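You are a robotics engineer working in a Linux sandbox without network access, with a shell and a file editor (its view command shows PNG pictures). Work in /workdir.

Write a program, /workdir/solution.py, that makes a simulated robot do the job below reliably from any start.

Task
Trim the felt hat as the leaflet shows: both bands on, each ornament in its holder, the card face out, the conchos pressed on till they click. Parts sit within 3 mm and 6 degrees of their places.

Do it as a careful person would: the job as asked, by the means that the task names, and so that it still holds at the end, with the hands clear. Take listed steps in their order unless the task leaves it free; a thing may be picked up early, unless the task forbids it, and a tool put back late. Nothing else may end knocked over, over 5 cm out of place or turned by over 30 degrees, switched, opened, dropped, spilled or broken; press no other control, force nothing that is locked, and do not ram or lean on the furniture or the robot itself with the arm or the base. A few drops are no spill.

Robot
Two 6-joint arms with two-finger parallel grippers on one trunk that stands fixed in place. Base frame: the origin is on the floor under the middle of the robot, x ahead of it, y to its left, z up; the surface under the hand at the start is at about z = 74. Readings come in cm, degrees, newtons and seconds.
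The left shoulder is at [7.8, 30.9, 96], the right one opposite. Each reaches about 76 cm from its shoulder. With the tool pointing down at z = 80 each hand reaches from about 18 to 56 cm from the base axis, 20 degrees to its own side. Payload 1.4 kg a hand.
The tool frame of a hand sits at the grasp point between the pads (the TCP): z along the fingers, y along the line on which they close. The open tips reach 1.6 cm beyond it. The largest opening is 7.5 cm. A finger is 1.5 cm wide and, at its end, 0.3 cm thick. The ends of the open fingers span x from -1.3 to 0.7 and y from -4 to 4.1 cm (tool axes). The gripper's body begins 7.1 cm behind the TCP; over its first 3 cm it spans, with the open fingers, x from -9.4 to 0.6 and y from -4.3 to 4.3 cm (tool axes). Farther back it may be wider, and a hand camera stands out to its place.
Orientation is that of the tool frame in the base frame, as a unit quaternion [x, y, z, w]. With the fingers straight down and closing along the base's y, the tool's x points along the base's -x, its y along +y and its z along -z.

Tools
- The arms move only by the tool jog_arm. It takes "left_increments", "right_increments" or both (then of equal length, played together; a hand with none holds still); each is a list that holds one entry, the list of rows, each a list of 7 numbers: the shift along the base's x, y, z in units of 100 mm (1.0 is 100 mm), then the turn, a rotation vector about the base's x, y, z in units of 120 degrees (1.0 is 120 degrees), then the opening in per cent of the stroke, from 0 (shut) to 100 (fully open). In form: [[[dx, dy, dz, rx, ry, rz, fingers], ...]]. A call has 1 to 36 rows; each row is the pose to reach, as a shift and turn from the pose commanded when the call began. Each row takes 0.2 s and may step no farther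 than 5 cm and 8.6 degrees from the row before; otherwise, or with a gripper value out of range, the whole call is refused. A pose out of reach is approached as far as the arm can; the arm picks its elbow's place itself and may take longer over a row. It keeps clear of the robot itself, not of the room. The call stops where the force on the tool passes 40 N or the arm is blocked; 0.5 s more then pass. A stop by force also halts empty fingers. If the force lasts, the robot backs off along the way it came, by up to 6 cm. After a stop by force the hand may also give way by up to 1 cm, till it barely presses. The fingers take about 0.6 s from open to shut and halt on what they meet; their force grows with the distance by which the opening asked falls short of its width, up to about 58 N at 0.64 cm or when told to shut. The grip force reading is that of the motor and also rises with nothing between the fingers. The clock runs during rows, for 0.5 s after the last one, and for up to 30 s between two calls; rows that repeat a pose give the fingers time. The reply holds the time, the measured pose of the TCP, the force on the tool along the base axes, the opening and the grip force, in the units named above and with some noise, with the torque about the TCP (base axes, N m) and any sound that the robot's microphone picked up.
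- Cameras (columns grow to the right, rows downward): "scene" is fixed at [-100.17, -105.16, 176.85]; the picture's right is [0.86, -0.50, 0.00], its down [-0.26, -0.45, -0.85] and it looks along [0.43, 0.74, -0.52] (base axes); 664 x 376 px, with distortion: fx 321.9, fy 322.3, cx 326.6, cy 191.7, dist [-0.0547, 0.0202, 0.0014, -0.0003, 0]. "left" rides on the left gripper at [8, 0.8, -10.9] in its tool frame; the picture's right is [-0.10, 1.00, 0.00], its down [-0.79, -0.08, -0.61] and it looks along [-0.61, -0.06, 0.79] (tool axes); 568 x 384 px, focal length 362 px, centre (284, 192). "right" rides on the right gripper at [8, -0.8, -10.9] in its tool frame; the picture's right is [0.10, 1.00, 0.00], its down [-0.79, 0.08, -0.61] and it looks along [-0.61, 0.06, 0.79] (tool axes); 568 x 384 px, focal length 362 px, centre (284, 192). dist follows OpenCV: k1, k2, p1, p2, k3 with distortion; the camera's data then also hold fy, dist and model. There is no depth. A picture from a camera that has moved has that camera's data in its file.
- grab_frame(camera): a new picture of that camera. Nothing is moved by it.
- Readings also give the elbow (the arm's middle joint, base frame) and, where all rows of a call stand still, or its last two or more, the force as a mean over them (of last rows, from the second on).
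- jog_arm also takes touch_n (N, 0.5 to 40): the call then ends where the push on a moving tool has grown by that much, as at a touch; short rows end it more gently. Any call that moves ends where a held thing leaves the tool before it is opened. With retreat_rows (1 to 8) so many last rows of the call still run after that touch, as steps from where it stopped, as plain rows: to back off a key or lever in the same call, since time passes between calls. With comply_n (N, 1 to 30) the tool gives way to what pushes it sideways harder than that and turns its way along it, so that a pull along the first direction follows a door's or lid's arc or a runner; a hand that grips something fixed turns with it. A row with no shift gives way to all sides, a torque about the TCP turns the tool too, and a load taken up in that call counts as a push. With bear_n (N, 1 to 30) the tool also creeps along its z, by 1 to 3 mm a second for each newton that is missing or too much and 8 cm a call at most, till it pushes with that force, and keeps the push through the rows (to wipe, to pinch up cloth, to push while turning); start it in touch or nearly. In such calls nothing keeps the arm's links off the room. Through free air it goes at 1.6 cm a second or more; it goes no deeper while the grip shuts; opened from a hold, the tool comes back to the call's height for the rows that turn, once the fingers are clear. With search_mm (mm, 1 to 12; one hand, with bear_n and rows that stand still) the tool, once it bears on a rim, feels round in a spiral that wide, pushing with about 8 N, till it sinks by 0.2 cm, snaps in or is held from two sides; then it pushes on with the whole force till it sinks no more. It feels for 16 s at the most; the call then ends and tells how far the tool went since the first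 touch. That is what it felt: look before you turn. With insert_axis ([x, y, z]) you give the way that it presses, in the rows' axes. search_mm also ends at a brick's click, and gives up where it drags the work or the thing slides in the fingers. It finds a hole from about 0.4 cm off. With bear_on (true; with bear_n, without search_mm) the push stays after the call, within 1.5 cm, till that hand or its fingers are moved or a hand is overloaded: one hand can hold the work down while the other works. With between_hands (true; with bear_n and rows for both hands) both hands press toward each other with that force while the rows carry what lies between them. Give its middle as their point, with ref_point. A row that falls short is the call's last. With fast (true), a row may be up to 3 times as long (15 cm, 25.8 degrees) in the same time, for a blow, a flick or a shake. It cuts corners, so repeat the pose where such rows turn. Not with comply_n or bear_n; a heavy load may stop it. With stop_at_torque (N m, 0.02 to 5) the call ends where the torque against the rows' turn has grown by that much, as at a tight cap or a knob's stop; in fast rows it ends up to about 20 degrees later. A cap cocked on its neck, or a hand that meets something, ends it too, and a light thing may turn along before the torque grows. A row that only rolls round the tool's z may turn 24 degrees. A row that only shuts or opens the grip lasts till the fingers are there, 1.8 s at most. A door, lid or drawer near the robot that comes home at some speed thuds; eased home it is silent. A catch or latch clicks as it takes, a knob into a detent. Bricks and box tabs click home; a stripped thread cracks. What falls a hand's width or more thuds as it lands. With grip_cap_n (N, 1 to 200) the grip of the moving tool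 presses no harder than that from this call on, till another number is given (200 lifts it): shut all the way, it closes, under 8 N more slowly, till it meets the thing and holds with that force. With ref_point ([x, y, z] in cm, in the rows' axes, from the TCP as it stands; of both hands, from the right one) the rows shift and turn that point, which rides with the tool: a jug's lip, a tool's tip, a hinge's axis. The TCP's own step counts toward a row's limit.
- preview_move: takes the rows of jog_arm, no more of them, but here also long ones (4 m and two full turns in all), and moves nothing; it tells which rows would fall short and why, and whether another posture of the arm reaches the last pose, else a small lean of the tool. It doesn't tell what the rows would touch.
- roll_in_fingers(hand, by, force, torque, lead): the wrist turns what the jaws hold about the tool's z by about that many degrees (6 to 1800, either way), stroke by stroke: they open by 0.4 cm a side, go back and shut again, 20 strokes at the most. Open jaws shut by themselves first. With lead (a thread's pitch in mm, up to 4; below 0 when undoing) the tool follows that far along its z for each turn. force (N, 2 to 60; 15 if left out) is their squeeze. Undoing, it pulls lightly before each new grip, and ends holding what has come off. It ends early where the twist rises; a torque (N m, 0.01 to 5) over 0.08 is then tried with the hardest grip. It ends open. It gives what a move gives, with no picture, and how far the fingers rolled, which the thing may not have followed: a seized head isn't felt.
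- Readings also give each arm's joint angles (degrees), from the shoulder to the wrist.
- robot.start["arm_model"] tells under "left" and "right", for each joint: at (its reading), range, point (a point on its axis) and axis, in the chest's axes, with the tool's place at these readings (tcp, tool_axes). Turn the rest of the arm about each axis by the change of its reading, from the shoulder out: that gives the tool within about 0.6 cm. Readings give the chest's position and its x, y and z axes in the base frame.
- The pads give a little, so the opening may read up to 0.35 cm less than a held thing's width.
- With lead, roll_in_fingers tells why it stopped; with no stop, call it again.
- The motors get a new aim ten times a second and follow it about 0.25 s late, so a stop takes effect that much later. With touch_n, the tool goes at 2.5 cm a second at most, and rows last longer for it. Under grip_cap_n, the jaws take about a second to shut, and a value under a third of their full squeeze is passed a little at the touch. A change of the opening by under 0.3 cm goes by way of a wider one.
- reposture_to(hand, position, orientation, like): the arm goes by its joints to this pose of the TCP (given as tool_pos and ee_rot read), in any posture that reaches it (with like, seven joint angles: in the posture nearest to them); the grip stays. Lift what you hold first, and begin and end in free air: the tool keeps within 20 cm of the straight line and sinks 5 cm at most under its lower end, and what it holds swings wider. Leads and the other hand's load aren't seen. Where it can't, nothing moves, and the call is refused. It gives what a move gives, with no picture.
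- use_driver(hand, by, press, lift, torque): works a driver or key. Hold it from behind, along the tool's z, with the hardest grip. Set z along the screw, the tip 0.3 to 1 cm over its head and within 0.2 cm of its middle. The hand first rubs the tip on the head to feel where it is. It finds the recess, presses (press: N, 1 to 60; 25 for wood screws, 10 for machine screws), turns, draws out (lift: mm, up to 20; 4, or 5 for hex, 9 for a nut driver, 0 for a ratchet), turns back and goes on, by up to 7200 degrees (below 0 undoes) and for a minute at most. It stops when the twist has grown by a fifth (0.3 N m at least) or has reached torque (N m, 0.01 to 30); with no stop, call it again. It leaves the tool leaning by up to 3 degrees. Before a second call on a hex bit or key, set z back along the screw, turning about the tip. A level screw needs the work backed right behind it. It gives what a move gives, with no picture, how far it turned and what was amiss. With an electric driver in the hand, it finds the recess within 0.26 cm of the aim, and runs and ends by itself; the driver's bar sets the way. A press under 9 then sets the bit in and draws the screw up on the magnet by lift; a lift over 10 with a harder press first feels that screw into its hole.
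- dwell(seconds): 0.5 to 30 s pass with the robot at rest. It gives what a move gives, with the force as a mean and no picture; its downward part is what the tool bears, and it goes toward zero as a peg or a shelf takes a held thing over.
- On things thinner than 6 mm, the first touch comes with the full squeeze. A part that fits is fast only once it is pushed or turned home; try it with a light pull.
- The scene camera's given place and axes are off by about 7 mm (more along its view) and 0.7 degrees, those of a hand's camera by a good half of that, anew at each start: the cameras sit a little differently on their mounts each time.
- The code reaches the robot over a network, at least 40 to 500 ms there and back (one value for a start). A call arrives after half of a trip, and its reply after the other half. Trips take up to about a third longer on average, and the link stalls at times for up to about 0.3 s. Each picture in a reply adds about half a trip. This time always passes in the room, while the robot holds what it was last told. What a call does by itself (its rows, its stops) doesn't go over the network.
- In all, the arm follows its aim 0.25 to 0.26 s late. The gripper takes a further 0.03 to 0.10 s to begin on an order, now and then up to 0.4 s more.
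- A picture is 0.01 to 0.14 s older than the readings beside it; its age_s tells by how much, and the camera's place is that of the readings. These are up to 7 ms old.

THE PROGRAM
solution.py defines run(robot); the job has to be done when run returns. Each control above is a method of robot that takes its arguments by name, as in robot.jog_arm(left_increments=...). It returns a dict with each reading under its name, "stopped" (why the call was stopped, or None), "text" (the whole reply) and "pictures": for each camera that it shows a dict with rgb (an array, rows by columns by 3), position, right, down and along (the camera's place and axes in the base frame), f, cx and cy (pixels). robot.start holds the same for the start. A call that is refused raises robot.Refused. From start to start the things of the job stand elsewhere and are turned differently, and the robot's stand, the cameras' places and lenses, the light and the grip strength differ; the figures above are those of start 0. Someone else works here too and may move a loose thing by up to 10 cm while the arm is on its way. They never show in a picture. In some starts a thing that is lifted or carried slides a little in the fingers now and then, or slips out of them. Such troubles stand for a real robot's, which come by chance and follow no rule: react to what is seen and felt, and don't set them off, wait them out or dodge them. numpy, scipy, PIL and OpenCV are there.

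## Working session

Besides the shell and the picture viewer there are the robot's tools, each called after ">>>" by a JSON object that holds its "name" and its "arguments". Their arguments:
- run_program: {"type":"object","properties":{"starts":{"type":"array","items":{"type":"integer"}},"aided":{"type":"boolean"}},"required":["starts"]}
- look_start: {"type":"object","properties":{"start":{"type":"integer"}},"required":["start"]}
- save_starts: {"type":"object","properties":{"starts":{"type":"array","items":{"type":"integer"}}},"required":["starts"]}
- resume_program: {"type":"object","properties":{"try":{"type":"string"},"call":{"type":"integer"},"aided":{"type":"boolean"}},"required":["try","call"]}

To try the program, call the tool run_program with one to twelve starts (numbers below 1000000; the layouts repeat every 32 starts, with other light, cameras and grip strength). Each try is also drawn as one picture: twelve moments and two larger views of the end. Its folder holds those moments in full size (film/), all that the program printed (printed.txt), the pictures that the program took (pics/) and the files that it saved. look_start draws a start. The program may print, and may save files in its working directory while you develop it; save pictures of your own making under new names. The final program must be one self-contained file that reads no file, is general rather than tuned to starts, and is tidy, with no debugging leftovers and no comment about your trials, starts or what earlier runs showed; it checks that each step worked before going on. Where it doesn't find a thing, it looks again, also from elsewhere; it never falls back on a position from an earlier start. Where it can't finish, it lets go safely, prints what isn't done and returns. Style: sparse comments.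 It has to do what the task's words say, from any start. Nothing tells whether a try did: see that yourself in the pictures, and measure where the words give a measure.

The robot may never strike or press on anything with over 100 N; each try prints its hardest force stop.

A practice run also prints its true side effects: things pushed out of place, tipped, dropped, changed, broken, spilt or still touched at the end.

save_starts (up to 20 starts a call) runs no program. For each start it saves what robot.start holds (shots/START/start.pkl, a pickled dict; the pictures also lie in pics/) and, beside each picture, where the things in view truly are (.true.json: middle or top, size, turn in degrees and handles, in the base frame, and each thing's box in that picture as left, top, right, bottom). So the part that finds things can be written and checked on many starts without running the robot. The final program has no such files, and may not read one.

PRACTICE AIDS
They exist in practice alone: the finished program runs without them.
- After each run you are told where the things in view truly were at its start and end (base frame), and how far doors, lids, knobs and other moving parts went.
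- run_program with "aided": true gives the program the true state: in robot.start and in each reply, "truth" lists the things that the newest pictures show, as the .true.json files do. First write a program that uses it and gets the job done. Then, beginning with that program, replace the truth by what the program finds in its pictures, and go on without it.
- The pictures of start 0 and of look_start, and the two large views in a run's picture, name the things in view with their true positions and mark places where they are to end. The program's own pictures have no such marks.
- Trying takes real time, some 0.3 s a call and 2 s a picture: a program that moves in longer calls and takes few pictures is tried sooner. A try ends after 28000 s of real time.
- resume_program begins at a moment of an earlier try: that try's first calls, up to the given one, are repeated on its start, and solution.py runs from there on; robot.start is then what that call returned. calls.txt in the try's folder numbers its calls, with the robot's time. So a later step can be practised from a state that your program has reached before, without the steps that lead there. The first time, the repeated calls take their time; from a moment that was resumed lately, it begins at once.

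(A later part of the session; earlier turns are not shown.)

```bash
cd /workdir && grep -n "" runs/033_start184/trace.txt | cut -c1-260 | awk -F: '$1>0' | grep -n -E "FAILED|DONE|plan|fetch|relay|inspect|grip|release" | cut -d: -f2- | tail -70; ls runs/033_start184 runs/033_start184/film
```

```text
82:[190 412s] grip concho 1 2.27 [ 0.07  0.    0.15  0.03  0.29 -0.06]
84:[197 417s] relay concho 1 0.00 left [26. -8. 74.]
86:[212 454s] inspect concho 1 ((56 0) (54 0)) [26.19 -7.48 74.01] ([26.5 -6.8 74.5] 0)
89:[230 476s] grip concho 1 2.32 [-0.67  0.1   0.13  0.06 -0.95 -0.07]
99:[250 509s] DONE concho 1
100:[254 520s] inspect concho 2 ((30 0)) [67.2  19.96 74.  ] ([67.2 20.7 74.5] 0)
101:[333 523s] plan drag concho 2 left (1.31) [-3.5  0.   0. ] 35 (-90 0 (35 26.25))
105:[349 591s] inspect concho 2 ((53 0) (53 0)) [64.62 20.13 74.  ] ([64.6 20.8 74.5] 0)
106:[356 596s] fetch concho 2 3.36 left 38.00
109:[370 616s] grip concho 2 2.23 [ 0.34 -0.19  0.16  0.41  0.15 -0.61]
111:[376 618s] relay concho 2 0.00 left [26. -8. 74.]
115:[398 667s] grip concho 2 2.26 [-0.08  0.05  0.01 -0.14  0.02  0.09]
125:[417 701s] DONE concho 2
126:[418 707s] inspect concho 3 () None ([66.6 12.4 74.5] 0)
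127:[418 707s] FAILED concho 3 a concho is not where it was
129:[425 720s] inspect concho 3 () None ([66.6 12.4 74.5] 0)
130:[425 720s] FAILED concho 3 a concho is not where it was
132:[431 734s] inspect concho 3 () None ([66.6 12.4 74.5] 0)
133:[431 734s] FAILED concho 3 a concho is not where it was
135:[437 748s] inspect concho 3 () None ([66.6 12.4 74.5] 0)
136:[437 748s] FAILED concho 3 a concho is not where it was
138:[443 762s] inspect concho 3 () None ([66.6 12.4 74.5] 0)
139:[443 762s] FAILED concho 3 a concho is not where it was
141:[447 774s] plan star 5.06 180.00 25.00 7.02 0 0 0.00 | [40.31  5.55  4.2 ] 2.00 4 74.70
144:[461 797s] grip star 0.50 [ 0.72 -0.48  0.73  0.73  0.56 -0.65] | [40.31  5.55  4.2 ] 3.00 5 74.70
154:[480 831s] release star [-0.02 -0.14  0.12 -1.51 -1.02 -0.19] | [ 6.1  -7.75  4.3 ] 8.00 1 74.80
156:[486 840s] DONE star | [ 6.   -7.65  4.2 ] 8.00 3 74.80
158:[488 845s] plan heart 0.79 180.00 0.00 6.62 0 0 0.00 | [28.5   5.75  4.  ] 3.00 4 74.70
161:[503 868s] grip heart 0.52 [ 0.03 -0.12  0.09  0.08  0.38  0.41] | [28.6   5.75  4.5 ] 3.00 4 75.20
171:[522 895s] release heart [ 0.02 -0.03  0.36 -1.67 -0.17  0.34] | [ 8.9  -5.35  4.  ] 13.00 2 74.80
173:[528 905s] DONE heart | [ 8.7  -5.45  4.  ] 13.00 5 74.70
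175:[530 912s] plan daisy 4.01 180.00 15.00 6.93 20 0 0.00 | [34.3   5.95  4.1 ] 3.00 4 74.70
178:[546 936s] grip daisy 0.51 [ 0.12 -0.09  0.15 -0.64  0.68  0.01] | [34.4   5.85  4.1 ] 6.00 5 74.70
193:[594 998s] release daisy [-0.22  0.13  0.26  0.07  0.15 -0.  ] | [ 9.97 -2.52  5.  ] 18.00 3 75.50
195:[600 1008s] DONE daisy | [ 9.97 -2.52  3.8 ] 18.00 5 74.40
200:[619 1052s] DONE hat | ((44.40 -15.60 79.60) -93.00 0 (74.00 85.20))
202:[622 1064s] plan flower 1.26 180.00 19.91 10.47 0 0 0.00 | [-26.85   8.32   5.8 ] -4.00 1 74.80
205:[633 1088s] grip flower 1.91 [-0.04 -0.06 -0.04 -0.17  0.31  0.24] | [-26.85   8.42   5.8 ] -4.00 1 74.80
217:[664 1135s] release flower [ 0.05 -0.09  0.34 -0.68  0.49 -0.15] | [-3.65 -8.99  5.9 ] -5.00 0 74.90
219:[670 1145s] DONE flower | [-3.65 -8.99  5.8 ] -5.00 0 74.80
221:[672 1154s] plan red 6.22 180.00 20.00 9.70 0 25 4.00 | [-38.34   9.12   6.9 ] -4.00 2 74.80
224:[686 1180s] grip red 0.11 [ 0.09 -0.05  0.11 -0.01 -0.42  0.15] | [-38.34   9.12   6.9 ] 21.00 1 74.80
234:[706 1215s] release red [ 0.15  0.11  0.21  2.24 -2.51 -0.57] | [-6.8  -7.95  7.2 ] -8.00 4 75.00
236:[712 1228s] DONE red | [-6.8  -7.95  6.9 ] -8.00 4 74.70
238:[714 1237s] plan teal 9.78 180.00 30.00 7.70 0 25 0.00 | [-21.1    7.55   7.5 ] -3.00 1 74.80
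241:[726 1263s] grip teal 0.08 [ 0.06 -0.    0.09 -0.11 -0.06  0.19] | [-21.1    7.55   7.5 ] 22.00 1 74.80
251:[747 1299s] release teal [ 0.02 -0.09  0.13 -1.15 -0.19 -0.37] | [-8.9  -5.55  7.5 ] -13.00 1 74.80
253:[752 1312s] DONE teal | [-8.5  -5.45  7.4 ] -13.00 4 74.70
255:[754 1323s] plan pheasant 5.78 -0.00 20.00 9.00 0 0 0.00 | [-32.7    8.05   8.1 ] -3.00 2 74.80
258:[769 1354s] grip pheasant 0.00 [-4.82  1.93  5.74 -6.34 -9.36 -2.91] | [-32.3    8.65   8.  ] -1.00 5 74.70
259:[771 1357s] FAILED pheasant the pheasant is not where it was | [-32.9    8.15   8.1 ] -1.00 2 74.80
261:[775 1365s] plan pheasant 6.34 -0.00 15.00 12.10 0 25 0.00 | [-32.9    8.15   8.1 ] -1.00 2 74.80
263:[778 1375s] FAILED pheasant a place is out of reach | [-32.9    8.15   8.1 ] -1.00 2 74.80
265:[782 1384s] plan pheasant 6.24 -0.00 15.00 12.10 0 25 0.00 | [-32.9    8.15   8.1 ] -1.00 2 74.80
267:[785 1393s] FAILED pheasant a place is out of reach | [-32.9    8.15   8.1 ] -1.00 2 74.80
269:[788 1401s] plan pheasant 2.74 -0.00 5.00 9.00 0 0 0.00 | [-32.9    8.15   8.1 ] -1.00 2 74.80
272:[802 1426s] grip pheasant 0.09 [ 0.    0.09  0.14  0.   -0.37 -0.2 ] | [-32.9    8.35   8.1 ] -1.00 1 74.80
282:[824 1459s] release pheasant [ 0.11  0.08  0.23 -0.33  0.08  0.03] | [-10.7   -2.75   8.1 ] -18.00 1 74.80
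284:[829 1472s] DONE pheasant | [-11.1   -2.65   8.1 ] -16.00 5 74.70
286:[837 1494s] inspect concho 3 ((49 0) (47 0)) [66.95 11.45 74.  ] ([66.6 12.4 74.5] 0)
287:[904 1498s] plan drag concho 3 left (1.74) [-4.76  2.75  0.  ] 42 (90 0 (42 31.50))
291:[919 1556s] inspect concho 3 ((50 0) (49 0)) [65.13 12.43 74.  ] ([64.9 13.3 74.5] 0)
292:[923 1566s] inspect concho 3 ((46 0) (49 0)) [65.2 12.5 74. ] ([64.9 13.3 74.5] 0)
293:[984 1570s] plan drag concho 3 left (1.31) [-3.03  1.75  0.  ] 35 (90 0 (35 35))
297:[999 1625s] inspect concho 3 ((49 0) (46 0)) [62.84 13.68 74.  ] ([62.7 14.5 74.5] 0)
298:[1012 1628s] fetch concho 3 3.04 left 38.00
301:[1026 1649s] grip concho 3 2.27 [ 0.18  0.03  0.06 -0.38  0.59  0.29]
303:[1033 1654s] relay concho 3 0.00 left [26. -8. 74.]
307:[1055 1703s] grip concho 3 2.27 [ 0.01  0.07  0.12 -0.27  0.47 -0.01]
326:[1088 1752s] DONE concho 3
runs/033_start184:
calls.txt
film
film.png
log.pkl
pics
printed.txt
solution.py
trace.txt

runs/033_start184/film:
00_0s.png
01_70s.png
02_158s.png
03_227s.png
04_322s.png
05_449s.png
06_556s.png
07_783s.png
08_1074s.png
09_1394s.png
10_1550s.png
11_1759s.png
```

```bash
cd /workdir && cat dev/harness.py dev/full.py dev/load.py dev/mock.py
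```

```text
# ======== dev harness (not part of the final program)
import pickle, traceback, zlib, base64, time
np.set_printoptions(precision=2,suppress=True,linewidth=200)
TRUE={'hat':'western felt hat','leather band':'leather hat band','bead band':'turquoise bead hat band','feather board':'feather board','pick board':'hat pick board','leaflet':'hat trimming leaflet',
 'pheasant':'barred pheasant feather','teal':'teal feather','red':'red feather','flower':'dried button flower','star':'star hat pick','heart':'heart hat pick','daisy':'daisy hat pick','card':'small playing card'}
class Spy:
    def __init__(s,robot):
        s.r=robot; s.start=dict(robot.start); s.Refused=robot.Refused; s.log=[]; s.truth={}; s.n=0; s.scene=None; s.note(robot.start); s.t=0
    def note(s,r):
        for t in r.get('truth',[]): s.truth[t['name'] if 'concho' not in t['name'] else s.ckey(t)]=t
    def ckey(s,t):
        near=[k for k,u in s.truth.items() if isinstance(k,tuple) and np.linalg.norm(np.subtract(u['centre'],t['centre']))<1.5]
        if near: return near[0]
        return ('concho',len(s.truth)+s.n*100)
    def __getattr__(s,name):
        def call(**kw):
            r=getattr(s.r,name)(**kw); s.n+=1; s.note(r); s.t=r.get('time',s.t)
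            s.log.append(dict(n=s.n,name=name,kw=kw,r={k:v for k,v in r.items() if k!='pictures'}))
            if name!='preview_move' and (r.get('stopped') or 'sound' in r.get('text','') or 'short' in r.get('text','')): say('CALL',[l[:150] for l in r['text'].splitlines() if not l.startswith(('left_','right_','chest','time','truth'))])
            return r
        return call
SPY=[None]; SHOTS=[]; MARKS={}
TF=open('trace.txt','w')
def say(*a): print('[%d %ds]'%(SPY[0].n,SPY[0].t),*a,flush=True,file=TF)
_look=Arm.look
def look(self):
    out=_look(self); p=self.picture
    SHOTS.append(dict(n=SPY[0].n,hand=self.hand,q=p.q,opening=p.opening,scene=self.scene.copy().__dict__,counts=out,truth=SPY[0].log[-1]['r'].get('truth')))
    SHOTS[-1]['t']=SPY[0].t
    SHOTS[-1]['scene']['cov']=SHOTS[-1]['scene']['cov'].astype(np.float32)
    return out
Arm.look=look
def cnt(r,*names): return ' '.join('%s %d/%d'%(k[:7],*v) for k,v in (r or {}).items() if v[1] and (not names or k in names))
def tru(n):
    t=SPY[0].truth.get(TRUE.get(n,n)); return t and (t['centre'],t['yaw'],t['tilt'],t['foot_top_z'])
def truepose(n):
    t=SPY[0].truth[TRUE[n]]; T=flat(*t['centre'][:2],{'leather band':t['centre'][2]-1.4,'bead band':t['centre'][2]}.get(n,74),t['yaw'])
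    return T@shift(y=0.45) if n=='leather band' else T
def dev_main(robot,body):
    SPY[0]=Spy(robot)
    if not robot.start.get('pictures',{}).get('left') or not robot.start['pictures'].get('right'):
        SPY[0].start['pictures']={c:SPY[0].grab_frame(camera=c)['pictures'][c] for c in ('scene','left','right')}
    try: body(SPY[0])
    except Exception: print(traceback.format_exc()[-500:]); say(traceback.format_exc())
    finally: pickle.dump(dict(log=SPY[0].log,shots=SHOTS,marks=MARKS,truth0=robot.start.get('truth')),open('log.pkl','wb'))

def setup(robot):
    sc=Scene(); A={h:Arm(robot,sc,h) for h in HANDS}
    for h in HANDS: sc.track('fingers',A[h].picture)
    for n in ('feather board','pick board','hat','leather band','bead band'): sc.put(n,truepose(n),(.05,.05,.02,.03,.03,.4))
    for n in ('leather band','bead band'):
        if np.hypot(*(sc[n]-sc['hat'])[:2,3])<3: sc.put(n,SEATS[n][1]@turn('z',heading(sc[n])-heading(sc['hat'])),(.1,.1,.03,.1,.1,1),'hat')
    for n,(b,x) in RACKS.items(): sc.put(n,shift(x,11.78,.8),(.06,.06,.02,2.5,2.5,4),b)
    for h,b in (('left','feather board'),('right','pick board')):
        c=carry(sc[b],(0,-4,0))
        for dx,dy,z,yaw in ((-1,0,99,0),(0,4,96,-55),(0,-4,96,55)):
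            A[h].travel(aim((c[0]+dx,c[1]+dy,z),yaw),7.5); r=A[h].look(); sc.track('fingers',A[h].picture)
    if TRUE['leaflet'] in SPY[0].truth: sc.put('leaflet',truepose('leaflet'),(.1,.1,.02,.03,.03,.6))
    return sc,A
def where(n,ref='leather band'):
    t=SPY[0].truth[TRUE[n]]; return carry(inv(truepose(ref)),t['centre']),t['yaw']-SPY[0].truth[TRUE[ref]]['yaw'],t['tilt'],t['foot_top_z'][0]

def fmt(x,name=None):
    if isinstance(x,dict): return cnt(x,name,'leather band','hat','feather board','pick board')
    if isinstance(x,(float,np.floating)): return '%.2f'%x
    if isinstance(x,(tuple,list)): return '('+' '.join(fmt(y) for y in x)+')'
    return str(x)
def trace(tag,*a):
    name=a[0] if a and isinstance(a[0],str) else None
    try: extra=where(name) if name in RACKS and TRUE[name] in SPY[0].truth else (tru(name),) if name in TRUE and tru(name) else ()
    except Exception: extra=()
    say(tag,*[fmt(x,name) for x in a],*(['|'] if extra else []),*map(fmt,extra))
    if tag=='FAILED': print(SPY[0].n,int(SPY[0].t),tag,*a,flush=True)
def tc(point,ref=None):
    C=[t for k,t in SPY[0].truth.items() if isinstance(k,tuple)]
    if not C: return None
    t=min(C,key=lambda t:np.linalg.norm(np.array(t['centre'])-point)); c=np.array(t['centre'])
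    return (carry(inv(truepose(ref)),c) if ref and TRUE[ref] in SPY[0].truth else c),t['tilt']
def setup_job(robot):
    job=Job(robot); job.scene,job.arms=setup(robot); return job
def body(r):
    job=Job(r)
    try: job.trim()
    finally: print('not done',[(n,str(job.troubles.get(n))) for n in ('leather band','bead band',*ORDER) if n not in job.done],int(SPY[0].t))
def run(robot): dev_main(robot,body)
import sys,pickle,glob,time,os
_src=''.join(open(f).read() for f in sorted(glob.glob('/workdir/dev/src/[0-9]*.py'))); open('/workdir/tmp/all.py','w').write(_src); exec(compile(_src,'/workdir/tmp/all.py','exec'))
np.set_printoptions(precision=2,suppress=True,linewidth=200)
TRUE={'hat':'western felt hat','leather band':'leather hat band','bead band':'turquoise bead hat band','feather board':'feather board','pick board':'hat pick board','leaflet':'hat trimming leaflet',
 'pheasant':'barred pheasant feather','teal':'teal feather','red':'red feather','flower':'dried button flower','star':'star hat pick','heart':'heart hat pick','daisy':'daisy hat pick','card':'small playing card'}
def readq(r,h): return inverse(h,frame(Rotation.from_quat(r[h+'_ee_rot']).as_matrix(),r[h+'_tool_pos']))
def oldlog(f,n=None):
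    st,L=pickle.load(open(f,'rb')); S=[e for e in L if e['kind']=='shot'][:n]; tr={}
    for r in [st]+[e['g'] for e in S]:
        for t in r.get('truth',[]): tr[t['name'] if 'concho' not in t['name'] else ('concho',)+tuple(t['centre'])]=t
    return st,[Picture(e['h'],e['g']['pictures'][e['h']],readq(e['r'],e['h']),e['r'][e['h']+'_grip_width']) for e in S],tr
def truepose(n,tr):
    t=tr[TRUE[n]]; T=flat(*t['centre'][:2],{'leather band':74.8,'bead band':76}.get(n,74),t['yaw'])
    return T@shift(y=0.45) if n=='leather band' else T
def overlay(sc,p,k=2,names=None):
    I=cv2.resize(np.clip(p.rgb,0,255).astype(np.uint8),None,fx=k,fy=k,interpolation=cv2.INTER_CUBIC)
    for n in names or sc.bearer:
        eye=sc.eye(n,p.hand); E=sc.in_view(n,p,eye)
        if not len(E): continue
        u,nn,_=sight(E,eye,p); o,s=p.find_edges(E,u,nn,2,.65*(n=='hat'))
        for a,ok in zip(u,(s>.1)&(abs(o)<.9)): cv2.circle(I,tuple(np.rint((a+.5)*k-.5).astype(int)),1,(0,255,0) if ok else (255,0,255),-1)
    return I
def tile(ims,cols,out='/workdir/tmp/a.png'):
    ims=list(ims); ims+=[0*ims[0]]*(-len(ims)%cols); cv2.imwrite(out,np.vstack([np.hstack(ims[i:i+cols]) for i in range(0,len(ims),cols)])[...,::-1])
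import json
from PIL import Image
def shots(run):
    """the logged looks of a run: dicts with .pic (Picture), .sc (Scene without cov)"""
    L=pickle.load(open(f'/workdir/runs/{run}/log.pkl','rb'))
    grabs=[e['n'] for e in L['log'] if e['name']=='grab_frame']
    files=sorted(f for f in glob.glob(f'/workdir/runs/{run}/pics/*.png') if not os.path.basename(f).startswith('000_'))
    files.sort(key=lambda f:int(os.path.basename(f).split('_')[0])); files=dict(zip(grabs,files[-len(grabs):]))
    out=[]
    for s in L['shots']:
        f=files[s['n']]; j=json.load(open(f[:-4]+'.json')); rgb=np.array(Image.open(f).convert('RGB'))
        k=lambda *a: next(j[x] for x in a if x in j)
        s['data']=dict(rgb=rgb,f=k('f','fx'),cx=j['cx'],cy=j['cy']); s['file']=os.path.basename(f)[:-4]
        s['pic']=Picture(s['hand'],s['data'],s['q'],s['opening']); sc=Scene(); sc.__dict__.update(s['scene']); sc.bearer=s['scene'].get('bearer',s['scene'].get('holder'))
        if 'cov' not in s['scene']: sc.cov=np.zeros((6*len(sc.slot),)*2)
        for h in HANDS:
            if (h,'stand') not in sc.slot: sc.assume((h,'stand'),np.eye(4),(.01,)*6)
        s['sc']=sc; s['tr']={t['name']:t for t in s.get('truth') or []}; out.append(s)
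    return out,L
def rectify(s,T,xr,zr,k=40,grid=True):
    """picture on the plane y=0 of frame T"""
    x,z=np.meshgrid(np.arange(xr[0],xr[1],1/k),np.arange(zr[1],zr[0],-1/k))
    u=s['pic'].project(carry(inv(s['sc'].camera(s['hand']))@T,np.stack([x,0*x,z],-1))).astype(np.float32)
    I=cv2.remap(s['data']['rgb'],u[...,0],u[...,1],cv2.INTER_CUBIC)
    if grid:
        for a in range(int(np.ceil(xr[0])),int(np.ceil(xr[1]))):
            for b in range(int(np.ceil(zr[0])),int(np.ceil(zr[1]))):
                cv2.circle(I,(int(round((a-xr[0])*k)),int(round((zr[1]-b)*k))),1,(0,255,0),-1)
        for b in range(int(np.ceil(zr[0])),int(np.ceil(zr[1]))): cv2.putText(I,str(b),(0,int((zr[1]-b)*k)+4),0,.4,(255,255,255),1)
    return I

def revive(run,n):
    """a Job as it was at call n of a run (no robot)"""
    S,L=shots(run); s=[s for s in S if s['n']<=n][-1]; k=int(run.split('start')[1])%32
    class R: start=pickle.load(open('/workdir/shots/%d/start.pkl'%(k if k!=5 else 37),'rb'))
    job=Job(R); job.scene.adopt(s['sc'].copy()); Arm.allows=lambda *a:True
    for h,a in job.arms.items():
        a.q=job.scene.joints[h]
        a.picture=[t for t in S if t['n']<=n and t['hand']==h][-1]['pic']
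    return job,S,L
trace=lambda *a:None
tc=tru=lambda *a:None
"""blind planning test: perfect arms, truth scene"""
exec(open('/workdir/dev/load.py').read())
import traceback
V=len(sys.argv)>2 and sys.argv[2]=='v'
OUT=[]
def trace(tag,*a):
    if 'not to be found' in str(a): return
    if tag=='FAILED':
        m='FAILED %s: %s'%(a[0],a[1])+(' @'+'>'.join('%s:%d'%(f.name,f.lineno) for f in traceback.extract_tb(a[1].__traceback__)[1:]) if V else '')
    elif tag=='plan' and a[0] in RACKS: m='%s %.1f'%(a[0],a[1])+('(y%.0f t%.0f z%.1f tw%d sp%d l%.0f)'%a[2:8] if V or a[1]>3 else '')
    elif tag=='plan': m='%s %s %.1f'%(a[0][:4],a[1][0],min(a[-1]))
    elif tag=='fetch': m='c%s %s %.1f t%.0f'%(a[0][-1],a[2][0],a[1],a[3])
    elif tag=='relay': m='relay %.1f'%a[1]
    elif tag=='plan drag': m='DRAG c%s %s %.1f %s t%.0f'%(a[0][-1],a[1][0],min(a[2]),np.round(a[3][:2]),a[4])+str(a[5])
    elif tag=='stroke': m='stroke %s %.0f %s'%(a[0][0],a[2],np.round(a[3]))+('press' if a[4] else 'push')
    else: return
    if m not in OUT or tag!='FAILED': OUT.append(m)
tru=tc=lambda *a: None
class Rob:
    Refused=Failed
    def __init__(s,start): s.start=start
CLOCK=[0]; DBG={}
_r=Arm.route
def route(self,goal,opening):
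    DBG.clear(); e=self.joints_for(goal); DBG.update(hand=self.hand,q=self.q,e=e,p=self.tool[:3,3],g=goal[:3,3],room=None if e is None else self.clearance([self.q,e],opening,self.cargo())); return _r(self,goal,opening)
Arm.route=route
def play(self,poses,opening=None,**o):
    self.asked=self.asked if opening is None else opening; CLOCK[0]+=len(poses)*.2+.8
    self.opening=self.asked if self.asked>0 else W[0]; self.heard+='snap'
Arm.play=play
_f=Arm.follow
def follow(self,path,pace=1.,free=True,strain=0):
    _f(self,path,pace,False,0); self.q=np.array(path[-1]); self.scene.joints[self.hand]=self.q
    assert slack(self.q)>-1,self.q
def drag(self,poses,push): self.follow([self.joints_for(T) for T in poses])
Arm.drag=drag; Arm.follow=follow; Arm.allows=lambda s,T,o=0: True
def look(self):
    CLOCK[0]+=1.5; self.seen={n:(50,50) for n in self.scene.bearer}; return self.seen
Arm.look=look; W=[0]
_t=Job.take
def take(self,arm,name,grasp,above,opening,width): W[0]=width; return _t(self,arm,name,grasp,above,opening,width)
class Tip:
    def __init__(s,*a): s.pixel=s.belief=np.zeros(2)
    def update(s,p): pass
    def score(s,p): return np.zeros(2)
Job.take=take; Scene.track=lambda *a:(50,50)
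Job.find=lambda self,name,*a,**k: None; Job.inspect_concho=lambda *a:None; Job.find_studs=lambda s:None; Job.find_conchos=lambda *a:None
LAY=pickle.load(open('/workdir/tmp/layouts.pkl','rb'))
def layout(n):
    tr,C=LAY[n%32]
    if TRUE['leaflet'] not in tr:
        a,b=tr[TRUE['feather board']]['centre'],tr[TRUE['pick board']]['centre']
        tr[TRUE['leaflet']]=dict(centre=[(a[0]+b[0])/2+35,(a[1]+b[1])/2,87],yaw=-90)
    return tr,C
def make(n):
    tr,C=layout(n); job=Job(Rob(pickle.load(open(f'/workdir/shots/{37 if n==5 else n}/start.pkl','rb')))); sc=job.scene
    def survey():
        for m in ('hat','feather board','pick board','leather band','bead band'): sc.put(m,truepose(m,tr))
        if TRUE['leaflet'] in tr: sc.put('leaflet',truepose('leaflet',tr))
        for m,(b,x) in RACKS.items(): sc.put(m,shift(x,11.78,.8),LYING,b)
        for m,c in zip(CONCHOS,C):
            T=shift(*c['centre'][:2],c['foot_top_z'][0])
            if c['tilt']>5: T=job.concho_rests(np.array(c['centre'])+(0,0,20),np.array([0,0,-1.]))[-1]
            sc.put(m,T)
    job.survey=survey; return job
def advance(job,upto):
    """the scene as it is before a step, without moving"""
    sc=job.scene; job.survey(); sc.put('hat',flat(*sc['hat'][:3,3],-90) if abs(heading(sc['hat'])+90)>9 else sc['hat'])
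    for m in ('leather band','bead band')+ORDER:
        if m==upto: break
        if m in CONCHOS: sc.put(m,shift(*STUDS[CONCHOS.index(m)],0.6),LYING,'hat')
        else: sc.put(m,SEATS[m][1],LYING,SEATS[m][0])
        job.done.append(m)
    for h,a in job.arms.items(): a.q=a.joints_for(REST[h]); sc.joints[h]=a.q
if __name__=='__main__':
  for n in eval(sys.argv[1]):
    job=make(n); CLOCK[0]=0; t0=time.time(); OUT.clear()
    try: job.trim()
    except Exception: print(traceback.format_exc()[-700:])
    print(n,'clock %d cpu %d |'%(CLOCK[0],time.time()-t0),', '.join(OUT),flush=True)
```

```bash
cd /workdir && sed -n '254,330p' runs/033_start184/trace.txt | cut -c1-250; cat runs/033_start184/printed.txt | tail; sed -n '755,772p' runs/033_start184/calls.txt | cut -c1-200
```

```text
[754 1323s] sight pheasant feather 39/41 pheasan 46/68 hat 21/21 [-24.61   3.64   0.1   -2.9    0.79  14.49] | [-32.7    8.05   8.1 ] -3.00 2 74.80
[754 1323s] plan pheasant 5.78 -0.00 20.00 9.00 0 0 0.00 | [-32.7    8.05   8.1 ] -3.00 2 74.80
[757 1332s] take pheasant feather 25/25 pheasan 0/10 | [-32.7    8.05   8.1 ] -3.00 2 74.80
[760 1336s] take pheasant feather 22/22 pheasan 0/10 | [-32.7    8.05   8.1 ] -3.00 2 74.80
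[769 1354s] grip pheasant 0.00 [-4.82  1.93  5.74 -6.34 -9.36 -2.91] | [-32.3    8.65   8.  ] -1.00 5 74.70
[771 1357s] FAILED pheasant the pheasant is not where it was | [-32.9    8.15   8.1 ] -1.00 2 74.80
[775 1365s] sight pheasant feather 39/41 pheasan 48/68 hat 21/23 [-24.46   3.66   0.1   -3.35  -2.35  15.02] | [-32.9    8.15   8.1 ] -1.00 2 74.80
[775 1365s] plan pheasant 6.34 -0.00 15.00 12.10 0 25 0.00 | [-32.9    8.15   8.1 ] -1.00 2 74.80
[778 1375s] take pheasant feather 34/34 pheasan 16/25 | [-32.9    8.15   8.1 ] -1.00 2 74.80
[778 1375s] FAILED pheasant a place is out of reach | [-32.9    8.15   8.1 ] -1.00 2 74.80
[782 1384s] sight pheasant feather 34/35 pheasan 49/68 hat 20/21 [-24.46   3.67   0.1   -2.82  -2.19  14.4 ] | [-32.9    8.15   8.1 ] -1.00 2 74.80
[782 1384s] plan pheasant 6.24 -0.00 15.00 12.10 0 25 0.00 | [-32.9    8.15   8.1 ] -1.00 2 74.80
[785 1393s] take pheasant feather 41/41 pheasan 16/19 | [-32.9    8.15   8.1 ] -1.00 2 74.80
[785 1393s] FAILED pheasant a place is out of reach | [-32.9    8.15   8.1 ] -1.00 2 74.80
[788 1401s] sight pheasant feather 32/33 pheasan 52/68 hat 19/19 [-24.47   3.68   0.1   -1.06  -1.73  15.25] | [-32.9    8.15   8.1 ] -1.00 2 74.80
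[788 1401s] plan pheasant 2.74 -0.00 5.00 9.00 0 0 0.00 | [-32.9    8.15   8.1 ] -1.00 2 74.80
[791 1410s] take pheasant feather 29/29 pheasan 15/28 | [-32.9    8.15   8.1 ] -1.00 2 74.80
[793 1413s] take pheasant feather 28/28 pheasan 16/26 | [-32.9    8.15   8.1 ] -1.00 2 74.80
[802 1426s] grip pheasant 0.09 [ 0.    0.09  0.14  0.   -0.37 -0.2 ] | [-32.9    8.35   8.1 ] -1.00 1 74.80
[805 1432s] tip pheasant [286.99 106.36] 1.41 | [-32.6    4.15  10.8 ] -2.00 2 77.50
[807 1436s] look pheasant feather 53/54 leather 14/29 hat 48/50 | [-11.8   -3.55  12.9 ] -18.00 1 79.60
[807 1436s] tip pheasant [286.99 106.86] 1.12 | [-11.8   -3.55  12.9 ] -18.00 1 79.60
[809 1439s] look pheasant feather 48/50 leather 13/27 hat 43/48 | [-11.6   -3.15  11.9 ] -17.00 1 78.60
[809 1439s] tip pheasant [286.99 106.86] 1.14 | [-11.6   -3.15  11.9 ] -17.00 1 78.60
[812 1443s] look pheasant feather 30/30 leather 14/29 hat 44/48 | [-10.8   -2.65  11.  ] -17.00 1 77.70
[819 1453s] peck pheasant (0 0) 0 [ 0.11  0.05 -1.23] | [-10.7   -2.75   9.2 ] -18.00 1 75.90
[820 1453s] look pheasant feather 13/13 leather 13/28 hat 40/45 | [-10.7   -2.75   9.2 ] -18.00 1 75.90
[820 1453s] in pheasant [ 0.19  0.06 -1.14] | [-10.7   -2.75   9.2 ] -18.00 1 75.90
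[824 1459s] release pheasant [ 0.11  0.08  0.23 -0.33  0.08  0.03] | [-10.7   -2.75   8.1 ] -18.00 1 74.80
[829 1472s] sight pheasant feather 42/42 pheasan 58/80 leather 19/29 hat 23/29 [ 0.14 -0.12 -0.01 -1.55 -4.96  1.03] | [-11.1   -2.65   8.1 ] -16.00 5 74.70
[829 1472s] DONE pheasant | [-11.1   -2.65   8.1 ] -16.00 5 74.70
[833 1486s] spot [66.84 11.44 74.  ] 0.00 29
[837 1494s] inspect concho 3 ((49 0) (47 0)) [66.95 11.45 74.  ] ([66.6 12.4 74.5] 0)
[904 1498s] plan drag concho 3 left (1.74) [-4.76  2.75  0.  ] 42 (90 0 (42 31.50))
[907 1531s] over concho 3 concho  28/42 [66.72 11.5  74.  ] [69.13 10.05 76.17] ([66.6 12.4 74.5] 0)
[910 1533s] over concho 3 concho  25/42 [66.69 11.53 74.01] [68.88 10.18 75.55] ([66.6 12.4 74.5] 0)
[912 1535s] over concho 3 concho  18/27 [66.71 11.53 74.01] [68.8  10.22 74.15] ([66.6 12.4 74.5] 0)
[919 1556s] inspect concho 3 ((50 0) (49 0)) [65.13 12.43 74.  ] ([64.9 13.3 74.5] 0)
[923 1566s] inspect concho 3 ((46 0) (49 0)) [65.2 12.5 74. ] ([64.9 13.3 74.5] 0)
[984 1570s] plan drag concho 3 left (1.31) [-3.03  1.75  0.  ] 35 (90 0 (35 35))
[988 1601s] over concho 3 concho  19/41 [65.16 12.43 74.  ] [67.37 11.43 76.25] ([64.9 13.3 74.5] 0)
[990 1602s] over concho 3 concho  22/40 [65.16 12.4  74.  ] [67.38 11.27 75.58] ([64.9 13.3 74.5] 0)
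[992 1604s] over concho 3 concho  20/38 [65.12 12.42 74.  ] [67.3  11.1  74.39] ([64.9 13.3 74.5] 0)
[999 1625s] inspect concho 3 ((49 0) (46 0)) [62.84 13.68 74.  ] ([62.7 14.5 74.5] 0)
[1012 1628s] fetch concho 3 3.04 left 38.00
[1015 1636s] take concho 3 concho  30/42
[1017 1638s] take concho 3 concho  31/42
[1026 1649s] grip concho 3 2.27 [ 0.18  0.03  0.06 -0.38  0.59  0.29]
[1028 1651s] refit concho 3 (0.00 0) [0. 0. 0. 0. 0. 0.]
[1033 1654s] relay concho 3 0.00 left [26. -8. 74.]
[1036 1667s] refit concho 3 (0.00 0) [0. 0. 0. 0. 0. 0.]
[1046 1690s] take concho 3 leather 44/60 hat 13/16 concho  22/40
[1048 1693s] take concho 3 leather 36/48 hat 13/15 concho  22/40
[1055 1703s] grip concho 3 2.27 [ 0.01  0.07  0.12 -0.27  0.47 -0.01]
[1057 1705s] refit concho 3 (27.50 24) [-0.15  0.01 -0.11  0.27  0.49 -0.  ]
[1060 1719s] look concho 3 pick bo 20/25 hat 34/39
[1060 1719s] refit concho 3 (26.25 28) [ 0.04  0.01 -0.14 -0.08 -0.02  0.  ]
[1062 1721s] look concho 3 pick bo 17/17 hat 27/32
[1062 1721s] refit concho 3 (31.25 26) [ 0.03 -0.   -0.04 -0.07  0.03  0.  ]
[1065 1725s] look concho 3 pick bo 0/13 hat 27/29
[1065 1725s] refit concho 3 (36.25 29) [ 0.02  0.   -0.02 -0.16  0.08  0.  ]
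[1070 1732s] press 0.15 [-0.01  0.13  0.49] (6.30 -0.10 2.10)  ([12.77  4.67  1.4 ] 1)
[1071 1733s] press -0.35 [-0.02  0.09  0.39] (-5.40 -0.40 5.50)  ([12.77  4.67  1.4 ] 1)
[1072 1734s] press -0.85 [0.   0.08 0.32] (-7.10 0.50 7.90)  ([12.77  4.67  1.4 ] 1)
[1073 1735s] press -1.35 [-0.03  0.09  0.28] (-7.00 0.30 9.50)  ([12.77  4.77  1.4 ] 1)
[1074 1736s] press -1.85 [-0.01  0.1   0.26] (-6.30 0.00 11.20)  ([12.77  4.77  1.4 ] 1)
[1075 1737s] press -2.35 [-0.05  0.12  0.24] (-4.90 -0.40 11.90)  ([12.67  4.77  1.4 ] 1)
[1076 1738s] press -2.85 [-0.02  0.13  0.18] (-6.40 -0.50 15.10)  ([12.67  4.77  1.4 ] 1)
[1079 1741s] look concho 3 pick bo 14/14 hat 27/31
[1079 1741s] refit concho 3 (33.75 27) [ 0.01 -0.   -0.02  0.02 -0.05 -0.  ]
[1084 1747s] press 0.15 [ 0.03 -0.18  0.2 ] (5.30 -0.60 1.60) snap ([12.88  4.48  1.1 ] 1)
[1088 1752s] check concho 3 pick bo 24/24 hat 34/34 concho  29/40 ([12.88  4.48  1.1 ] 0)
[1088 1752s] DONE concho 3
418 707 FAILED concho 3 a concho is not where it was
425 720 FAILED concho 3 a concho is not where it was
431 734 FAILED concho 3 a concho is not where it was
437 748 FAILED concho 3 a concho is not where it was
443 762 FAILED concho 3 a concho is not where it was
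771 1357 FAILED pheasant the pheasant is not where it was
778 1375 FAILED pheasant a place is out of reach
785 1393 FAILED pheasant a place is out of reach
not done [] 1758
755 1327.4 s jog_arm
756 1332.6 s jog_arm
757 1332.9 s grab_frame
758 1335.0 s jog_arm
759 1336.0 s jog_arm
760 1336.3 s grab_frame
761 1339.7 s jog_arm
762 1341.8 s jog_arm
763 1344.0 s jog_arm
764 1344.3 s grab_frame
765 1346.8 s jog_arm
766 1349.0 s jog_arm
767 1351.2 s jog_arm
768 1353.0 s jog_arm
769 1354.1 s jog_arm
770 1355.5 s jog_arm
771 1357.9 s jog_arm
772 1360.3 s jog_arm
```

View /workdir/runs/033_start184/film.png

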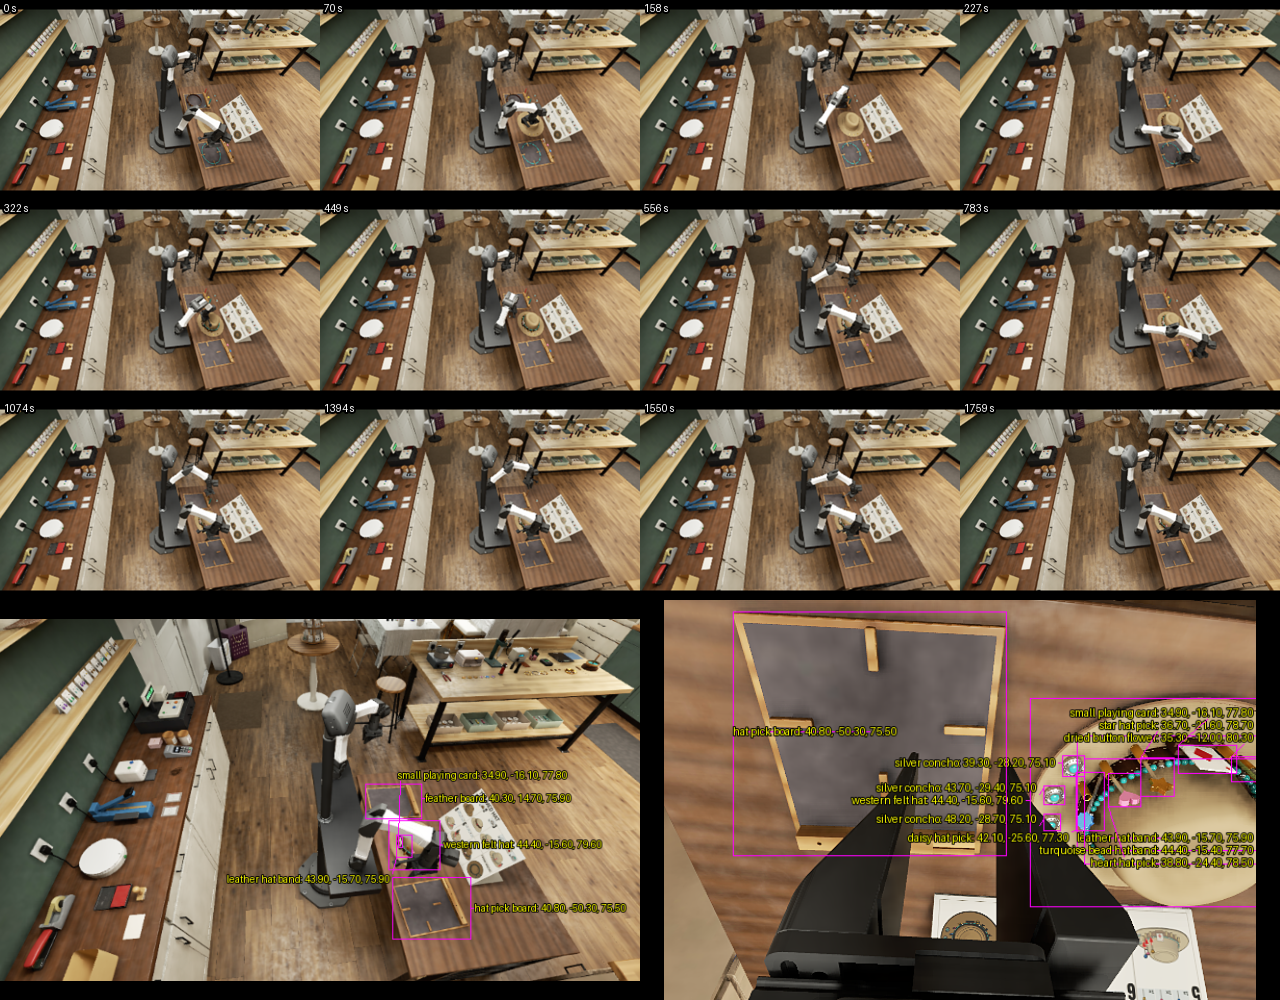

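```bash
cd /workdir && sed -n '174,196p' runs/033_start184/trace.txt | cut -c1-250; cat dev/ov.py; grep -h "DONE daisy" runs/033_*/trace.txt; cat dev/src/37_tip.py
```

```text
[530 912s] sight daisy pick bo 56/57 daisy 36/38 hat 24/25 [ 25.37   0.02   0.04  -2.56  -2.53 -14.85] | [34.3   5.95  4.1 ] 3.00 4 74.70
[530 912s] plan daisy 4.01 180.00 15.00 6.93 20 0 0.00 | [34.3   5.95  4.1 ] 3.00 4 74.70
[533 920s] take daisy pick bo 28/28 daisy 30/40 | [34.3   5.95  4.1 ] 3.00 4 74.70
[537 924s] take daisy pick bo 25/25 daisy 25/37 | [34.3   5.95  4.1 ] 3.00 4 74.70
[546 936s] grip daisy 0.51 [ 0.12 -0.09  0.15 -0.64  0.68  0.01] | [34.4   5.85  4.1 ] 6.00 5 74.70
[549 943s] tip daisy [287.05  78.01] 0.71 | [33.2   1.85  8.2 ] 6.00 5 78.80
[551 948s] look daisy leather 12/17 pick bo 65/67 hat 40/40 | [12.   -3.05  9.8 ] 38.00 3 80.40
[551 948s] tip daisy [287.05  78.01] 0.23 | [12.   -3.05  9.8 ] 38.00 3 80.40
[553 951s] look daisy leather 11/17 pick bo 69/70 hat 38/39 | [11.1  -2.95  8.8 ] 39.00 2 79.40
[553 951s] tip daisy [287.01  79.01] 0.86 | [11.1  -2.95  8.8 ] 39.00 2 79.40
[557 956s] look daisy leather 13/25 pick bo 66/67 hat 29/31 | [10.1  -2.55  7.7 ] 38.00 3 78.30
[564 964s] peck daisy (0 0) 0 [-0.07  0.06 -0.76] | [10.2  -2.35  6.5 ] 38.00 3 77.10
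[569 968s] look daisy leather 14/24 pick bo 68/68 hat 32/33 | [10.2  -2.55  7.8 ] 39.00 4 78.40
[576 977s] peck daisy (0 0) 0 [ 0.01  0.08 -0.7 ] | [10.2  -2.35  6.5 ] 38.00 3 77.10
[580 980s] look daisy leather 14/31 pick bo 60/62 hat 30/30 | [10.   -2.65  7.7 ] 37.00 4 78.30
[586 987s] peck daisy (0.15 0) 0 [-0.13 -0.09 -0.99] | [10.16 -2.63  6.2 ] 37.00 4 76.80
[587 987s] look daisy leather 0/30 pick bo 56/56 hat 24/24 | [10.16 -2.63  6.2 ] 37.00 4 76.80
[587 987s] in daisy [-0.11 -0.1  -1.  ] | [10.16 -2.63  6.2 ] 37.00 4 76.80
[593 995s] look daisy leather 0/8 pick bo 26/28 hat 17/17 | [ 9.97 -2.52  5.  ] 18.00 3 75.60
[594 998s] release daisy [-0.22  0.13  0.26  0.07  0.15 -0.  ] | [ 9.97 -2.52  5.  ] 18.00 3 75.50
[600 1008s] sight daisy leather 53/85 pick bo 33/33 daisy 17/37 hat 42/46 [-0.15  0.09 -0.11  1.86 -1.79  0.11] | [ 9.97 -2.52  3.8 ] 18.00 5 74.40
[600 1008s] DONE daisy | [ 9.97 -2.52  3.8 ] 18.00 5 74.40
[603 1017s] look None hat 50/56
exec(open('/workdir/dev/load.py').read())
# usage: [raw] cols start:n ... (run prefix from env R) -> overlays of whole pictures
R=os.environ.get('R','028'); C={}; out=[]; raw='raw' in sys.argv; k=float(os.environ.get('K',1.0))
for a in sys.argv[1:]:
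    if ':' not in a: continue
    st,n=a.split(':')
    if st not in C: C[st]=shots(f'{R}_start{st}')[0]
    s=min(C[st],key=lambda s:abs(s['n']-int(n)))
    I=cv2.resize(s['data']['rgb'],None,fx=k,fy=k,interpolation=cv2.INTER_CUBIC) if raw else overlay(s['sc'],s['pic'],k)
    cv2.putText(I,'%s:%d %s'%(st,s['n'],s['hand']),(3,14),0,.55,(0,255,0),2); out.append(I)
    print(st,s['n'],' '.join('%s %d/%d'%(k[:8],*v) for k,v in s['counts'].items() if v[1]))
tile(out,int(os.environ.get('C',3)))
[633 906s] DONE daisy | [10.43 -2.17  4.1 ] 19.00 2 74.80
[2745 1333s] DONE daisy | [10.45 -2.12  4.1 ] 18.00 4 74.80
[539 883s] DONE daisy | [10.75 -2.13  4.1 ] 18.00 4 74.70
[936 1101s] DONE daisy | [10.43 -2.17  4.1 ] 18.00 5 74.70
[538 973s] DONE daisy | [10.37 -2.33  4.1 ] 18.00 1 74.80
[723 1095s] DONE daisy | [10.73 -2.26  4.1 ] 19.00 4 74.70
[614 1005s] DONE daisy | [10.53 -2.1   4.1 ] 19.00 2 74.80
[572 927s] DONE daisy | [10.45 -2.02  4.1 ] 17.00 5 74.80
[600 1008s] DONE daisy | [ 9.97 -2.52  3.8 ] 18.00 5 74.40
[521 1030s] DONE daisy | [10.34 -2.21  4.1 ] 19.00 4 74.70
[495 802s] DONE daisy | [10.5  -2.07  4.1 ] 18.00 2 74.80


class Tip:
    """Where the end of a held stem shows in the hand's pictures: a belief over a grid of pixels laid along the stem."""

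    GRID = np.stack(np.mgrid[-26:40.1:0.5, -16:16.1:0.5], 2)

    def __init__(self, scene, name, picture, *held):
        self.scene, self.name, self.held = scene, name, held
        scene.put(name, *held)
        eye, kind = scene.eye(name, picture.hand), KINDS[name]
        edges = scene.in_view(name, picture, eye)
        top = edges[edges[:, 18] == STEM, 2].max(initial=1)
        Q = carry(inv(eye), np.outer((0, top, kind.neck), UP))
        end, last, neck = picture.project(Q)
        way = unit(neck - end)
        self.half, self.length = STEM * picture.focal / Q[0, 2], max(np.linalg.norm(last - end), 6)
        self.pixels = (end + self.GRID @ (way, (way[1], -way[0]))).astype(np.float32)
        J = self.jacobian(picture)[1] @ scene.seen_motion(name, picture.hand)
        distance = ((self.pixels - end) @ np.linalg.inv(J @ scene.cov @ J.T + 2 * np.eye(2)) * (self.pixels - end)).sum(2)
        self.static, self.belief, self.pixel = 0, np.exp(-distance / 2), end
        self.slipped = np.exp(-distance / 18) * (self.GRID[..., 0] < max(self.length - 6, 4))
        self.update(picture)
        elsewhere = np.linalg.norm(self.pixels - self.pixel, axis=2) > 5
        self.static = elsewhere * np.maximum(cv2.dilate(self.score(picture), np.ones((5, 5))) - 0.5, 0)

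    def jacobian(self, picture):
        u, _, J = sight(edge((0, 0, 0), UP, 'ground', 'ground'), self.scene.eye(self.name, picture.hand), picture)
        return u[0], J[0]

    def score(self, picture):
        """How much each pixel looks like the round end of two parallel edges."""
        patch = np.log(cv2.remap(picture.rgb, self.pixels, None, cv2.INTER_CUBIC, borderMode=cv2.BORDER_REPLICATE).clip(0) + 25)
        along, across = np.gradient(patch, 0.5, axis=(0, 1))
        half = self.half

        def at(M, s, t):
            return cv2.warpAffine(M, np.array([[1.0, 0, -2 * t], [0, 1, -2 * s]]), M.shape[::-1], borderMode=cv2.BORDER_REPLICATE)

        def ridge(angle):
            c, s = np.cos(angle), np.sin(angle)
            n, t = np.linalg.norm(c * across + s * along, axis=2), np.linalg.norm(c * along - s * across, axis=2)
            crest = np.minimum(n / (np.maximum(at(n, s, c), at(n, -s, -c)) + 1e-4), 1)
            return np.tanh(n / 0.04) * (crest * n / (n + t + 0.01)) ** 2

        sides = (at(ridge(0), 0, half) + at(ridge(0), 0, -half)) / 2
        body = np.mean([at(sides, s, 0) for s in np.arange(half, min(self.length, 16))], 0)
        beyond = np.mean([at(sides, s, 0) for s in range(-4, 1)], 0)
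        cap = np.mean([at(ridge(a), 1.15 * half * (1 - np.sin(a)), -half * np.cos(a) * (0.55 + 0.45 * abs(np.cos(a))))
                       for a in np.radians(range(30, 151, 20))], 0)
        step = np.tanh(np.linalg.norm(cv2.blur(along, (int(2 * half) | 1, 1)), axis=2) / 0.12)
        cut = np.max([at(step, s, 0) for s in np.arange(half + 1, max(min(self.length - 1.5, 12), half + 2))], 0)
        score = body - 0.6 * beyond + 1.2 * cap - 0.5 * cut
        if self.name in FEATHERS:
            vane = np.exp(-np.square(hue(np.exp(patch) - 25) - hue(np.array(COLOUR[self.name]))).sum(2) / 0.3)
            score += 0.5 * np.mean([at(vane, self.length + s, 0) - at(vane, self.length - s, 0) for s in range(2, 6)], 0)
        return score

    def update(self, picture):
        """Weigh a picture, and turn the held thing in the scene so that its stem ends at the likeliest pixel."""
        scene, hand = self.scene, picture.hand
        if not scene.clear_line(scene.camera(hand)[:3, 3], scene[self.name][:3, 3], margin=-0.02):
            return
        belief = cv2.GaussianBlur(self.belief, (0, 0), 1)
        self.belief = (belief / belief.sum() + 0.01 * self.slipped / self.slipped.sum()) * np.exp(8 * (self.score(picture) - self.static))
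        self.pixel = self.pixels.reshape(-1, 2)[self.belief.argmax()]
        scene.put(self.name, *self.held)
        (u, J), A = self.jacobian(picture), scene.seen_motion(self.name, hand)
        gain = A @ scene.cov @ A.T @ J.T
        move = gain @ np.linalg.solve(J @ gain + 0.1 * np.eye(2), self.pixel - u)
        scene.value[self.name] = scene.value[self.name] @ screw(move)
```

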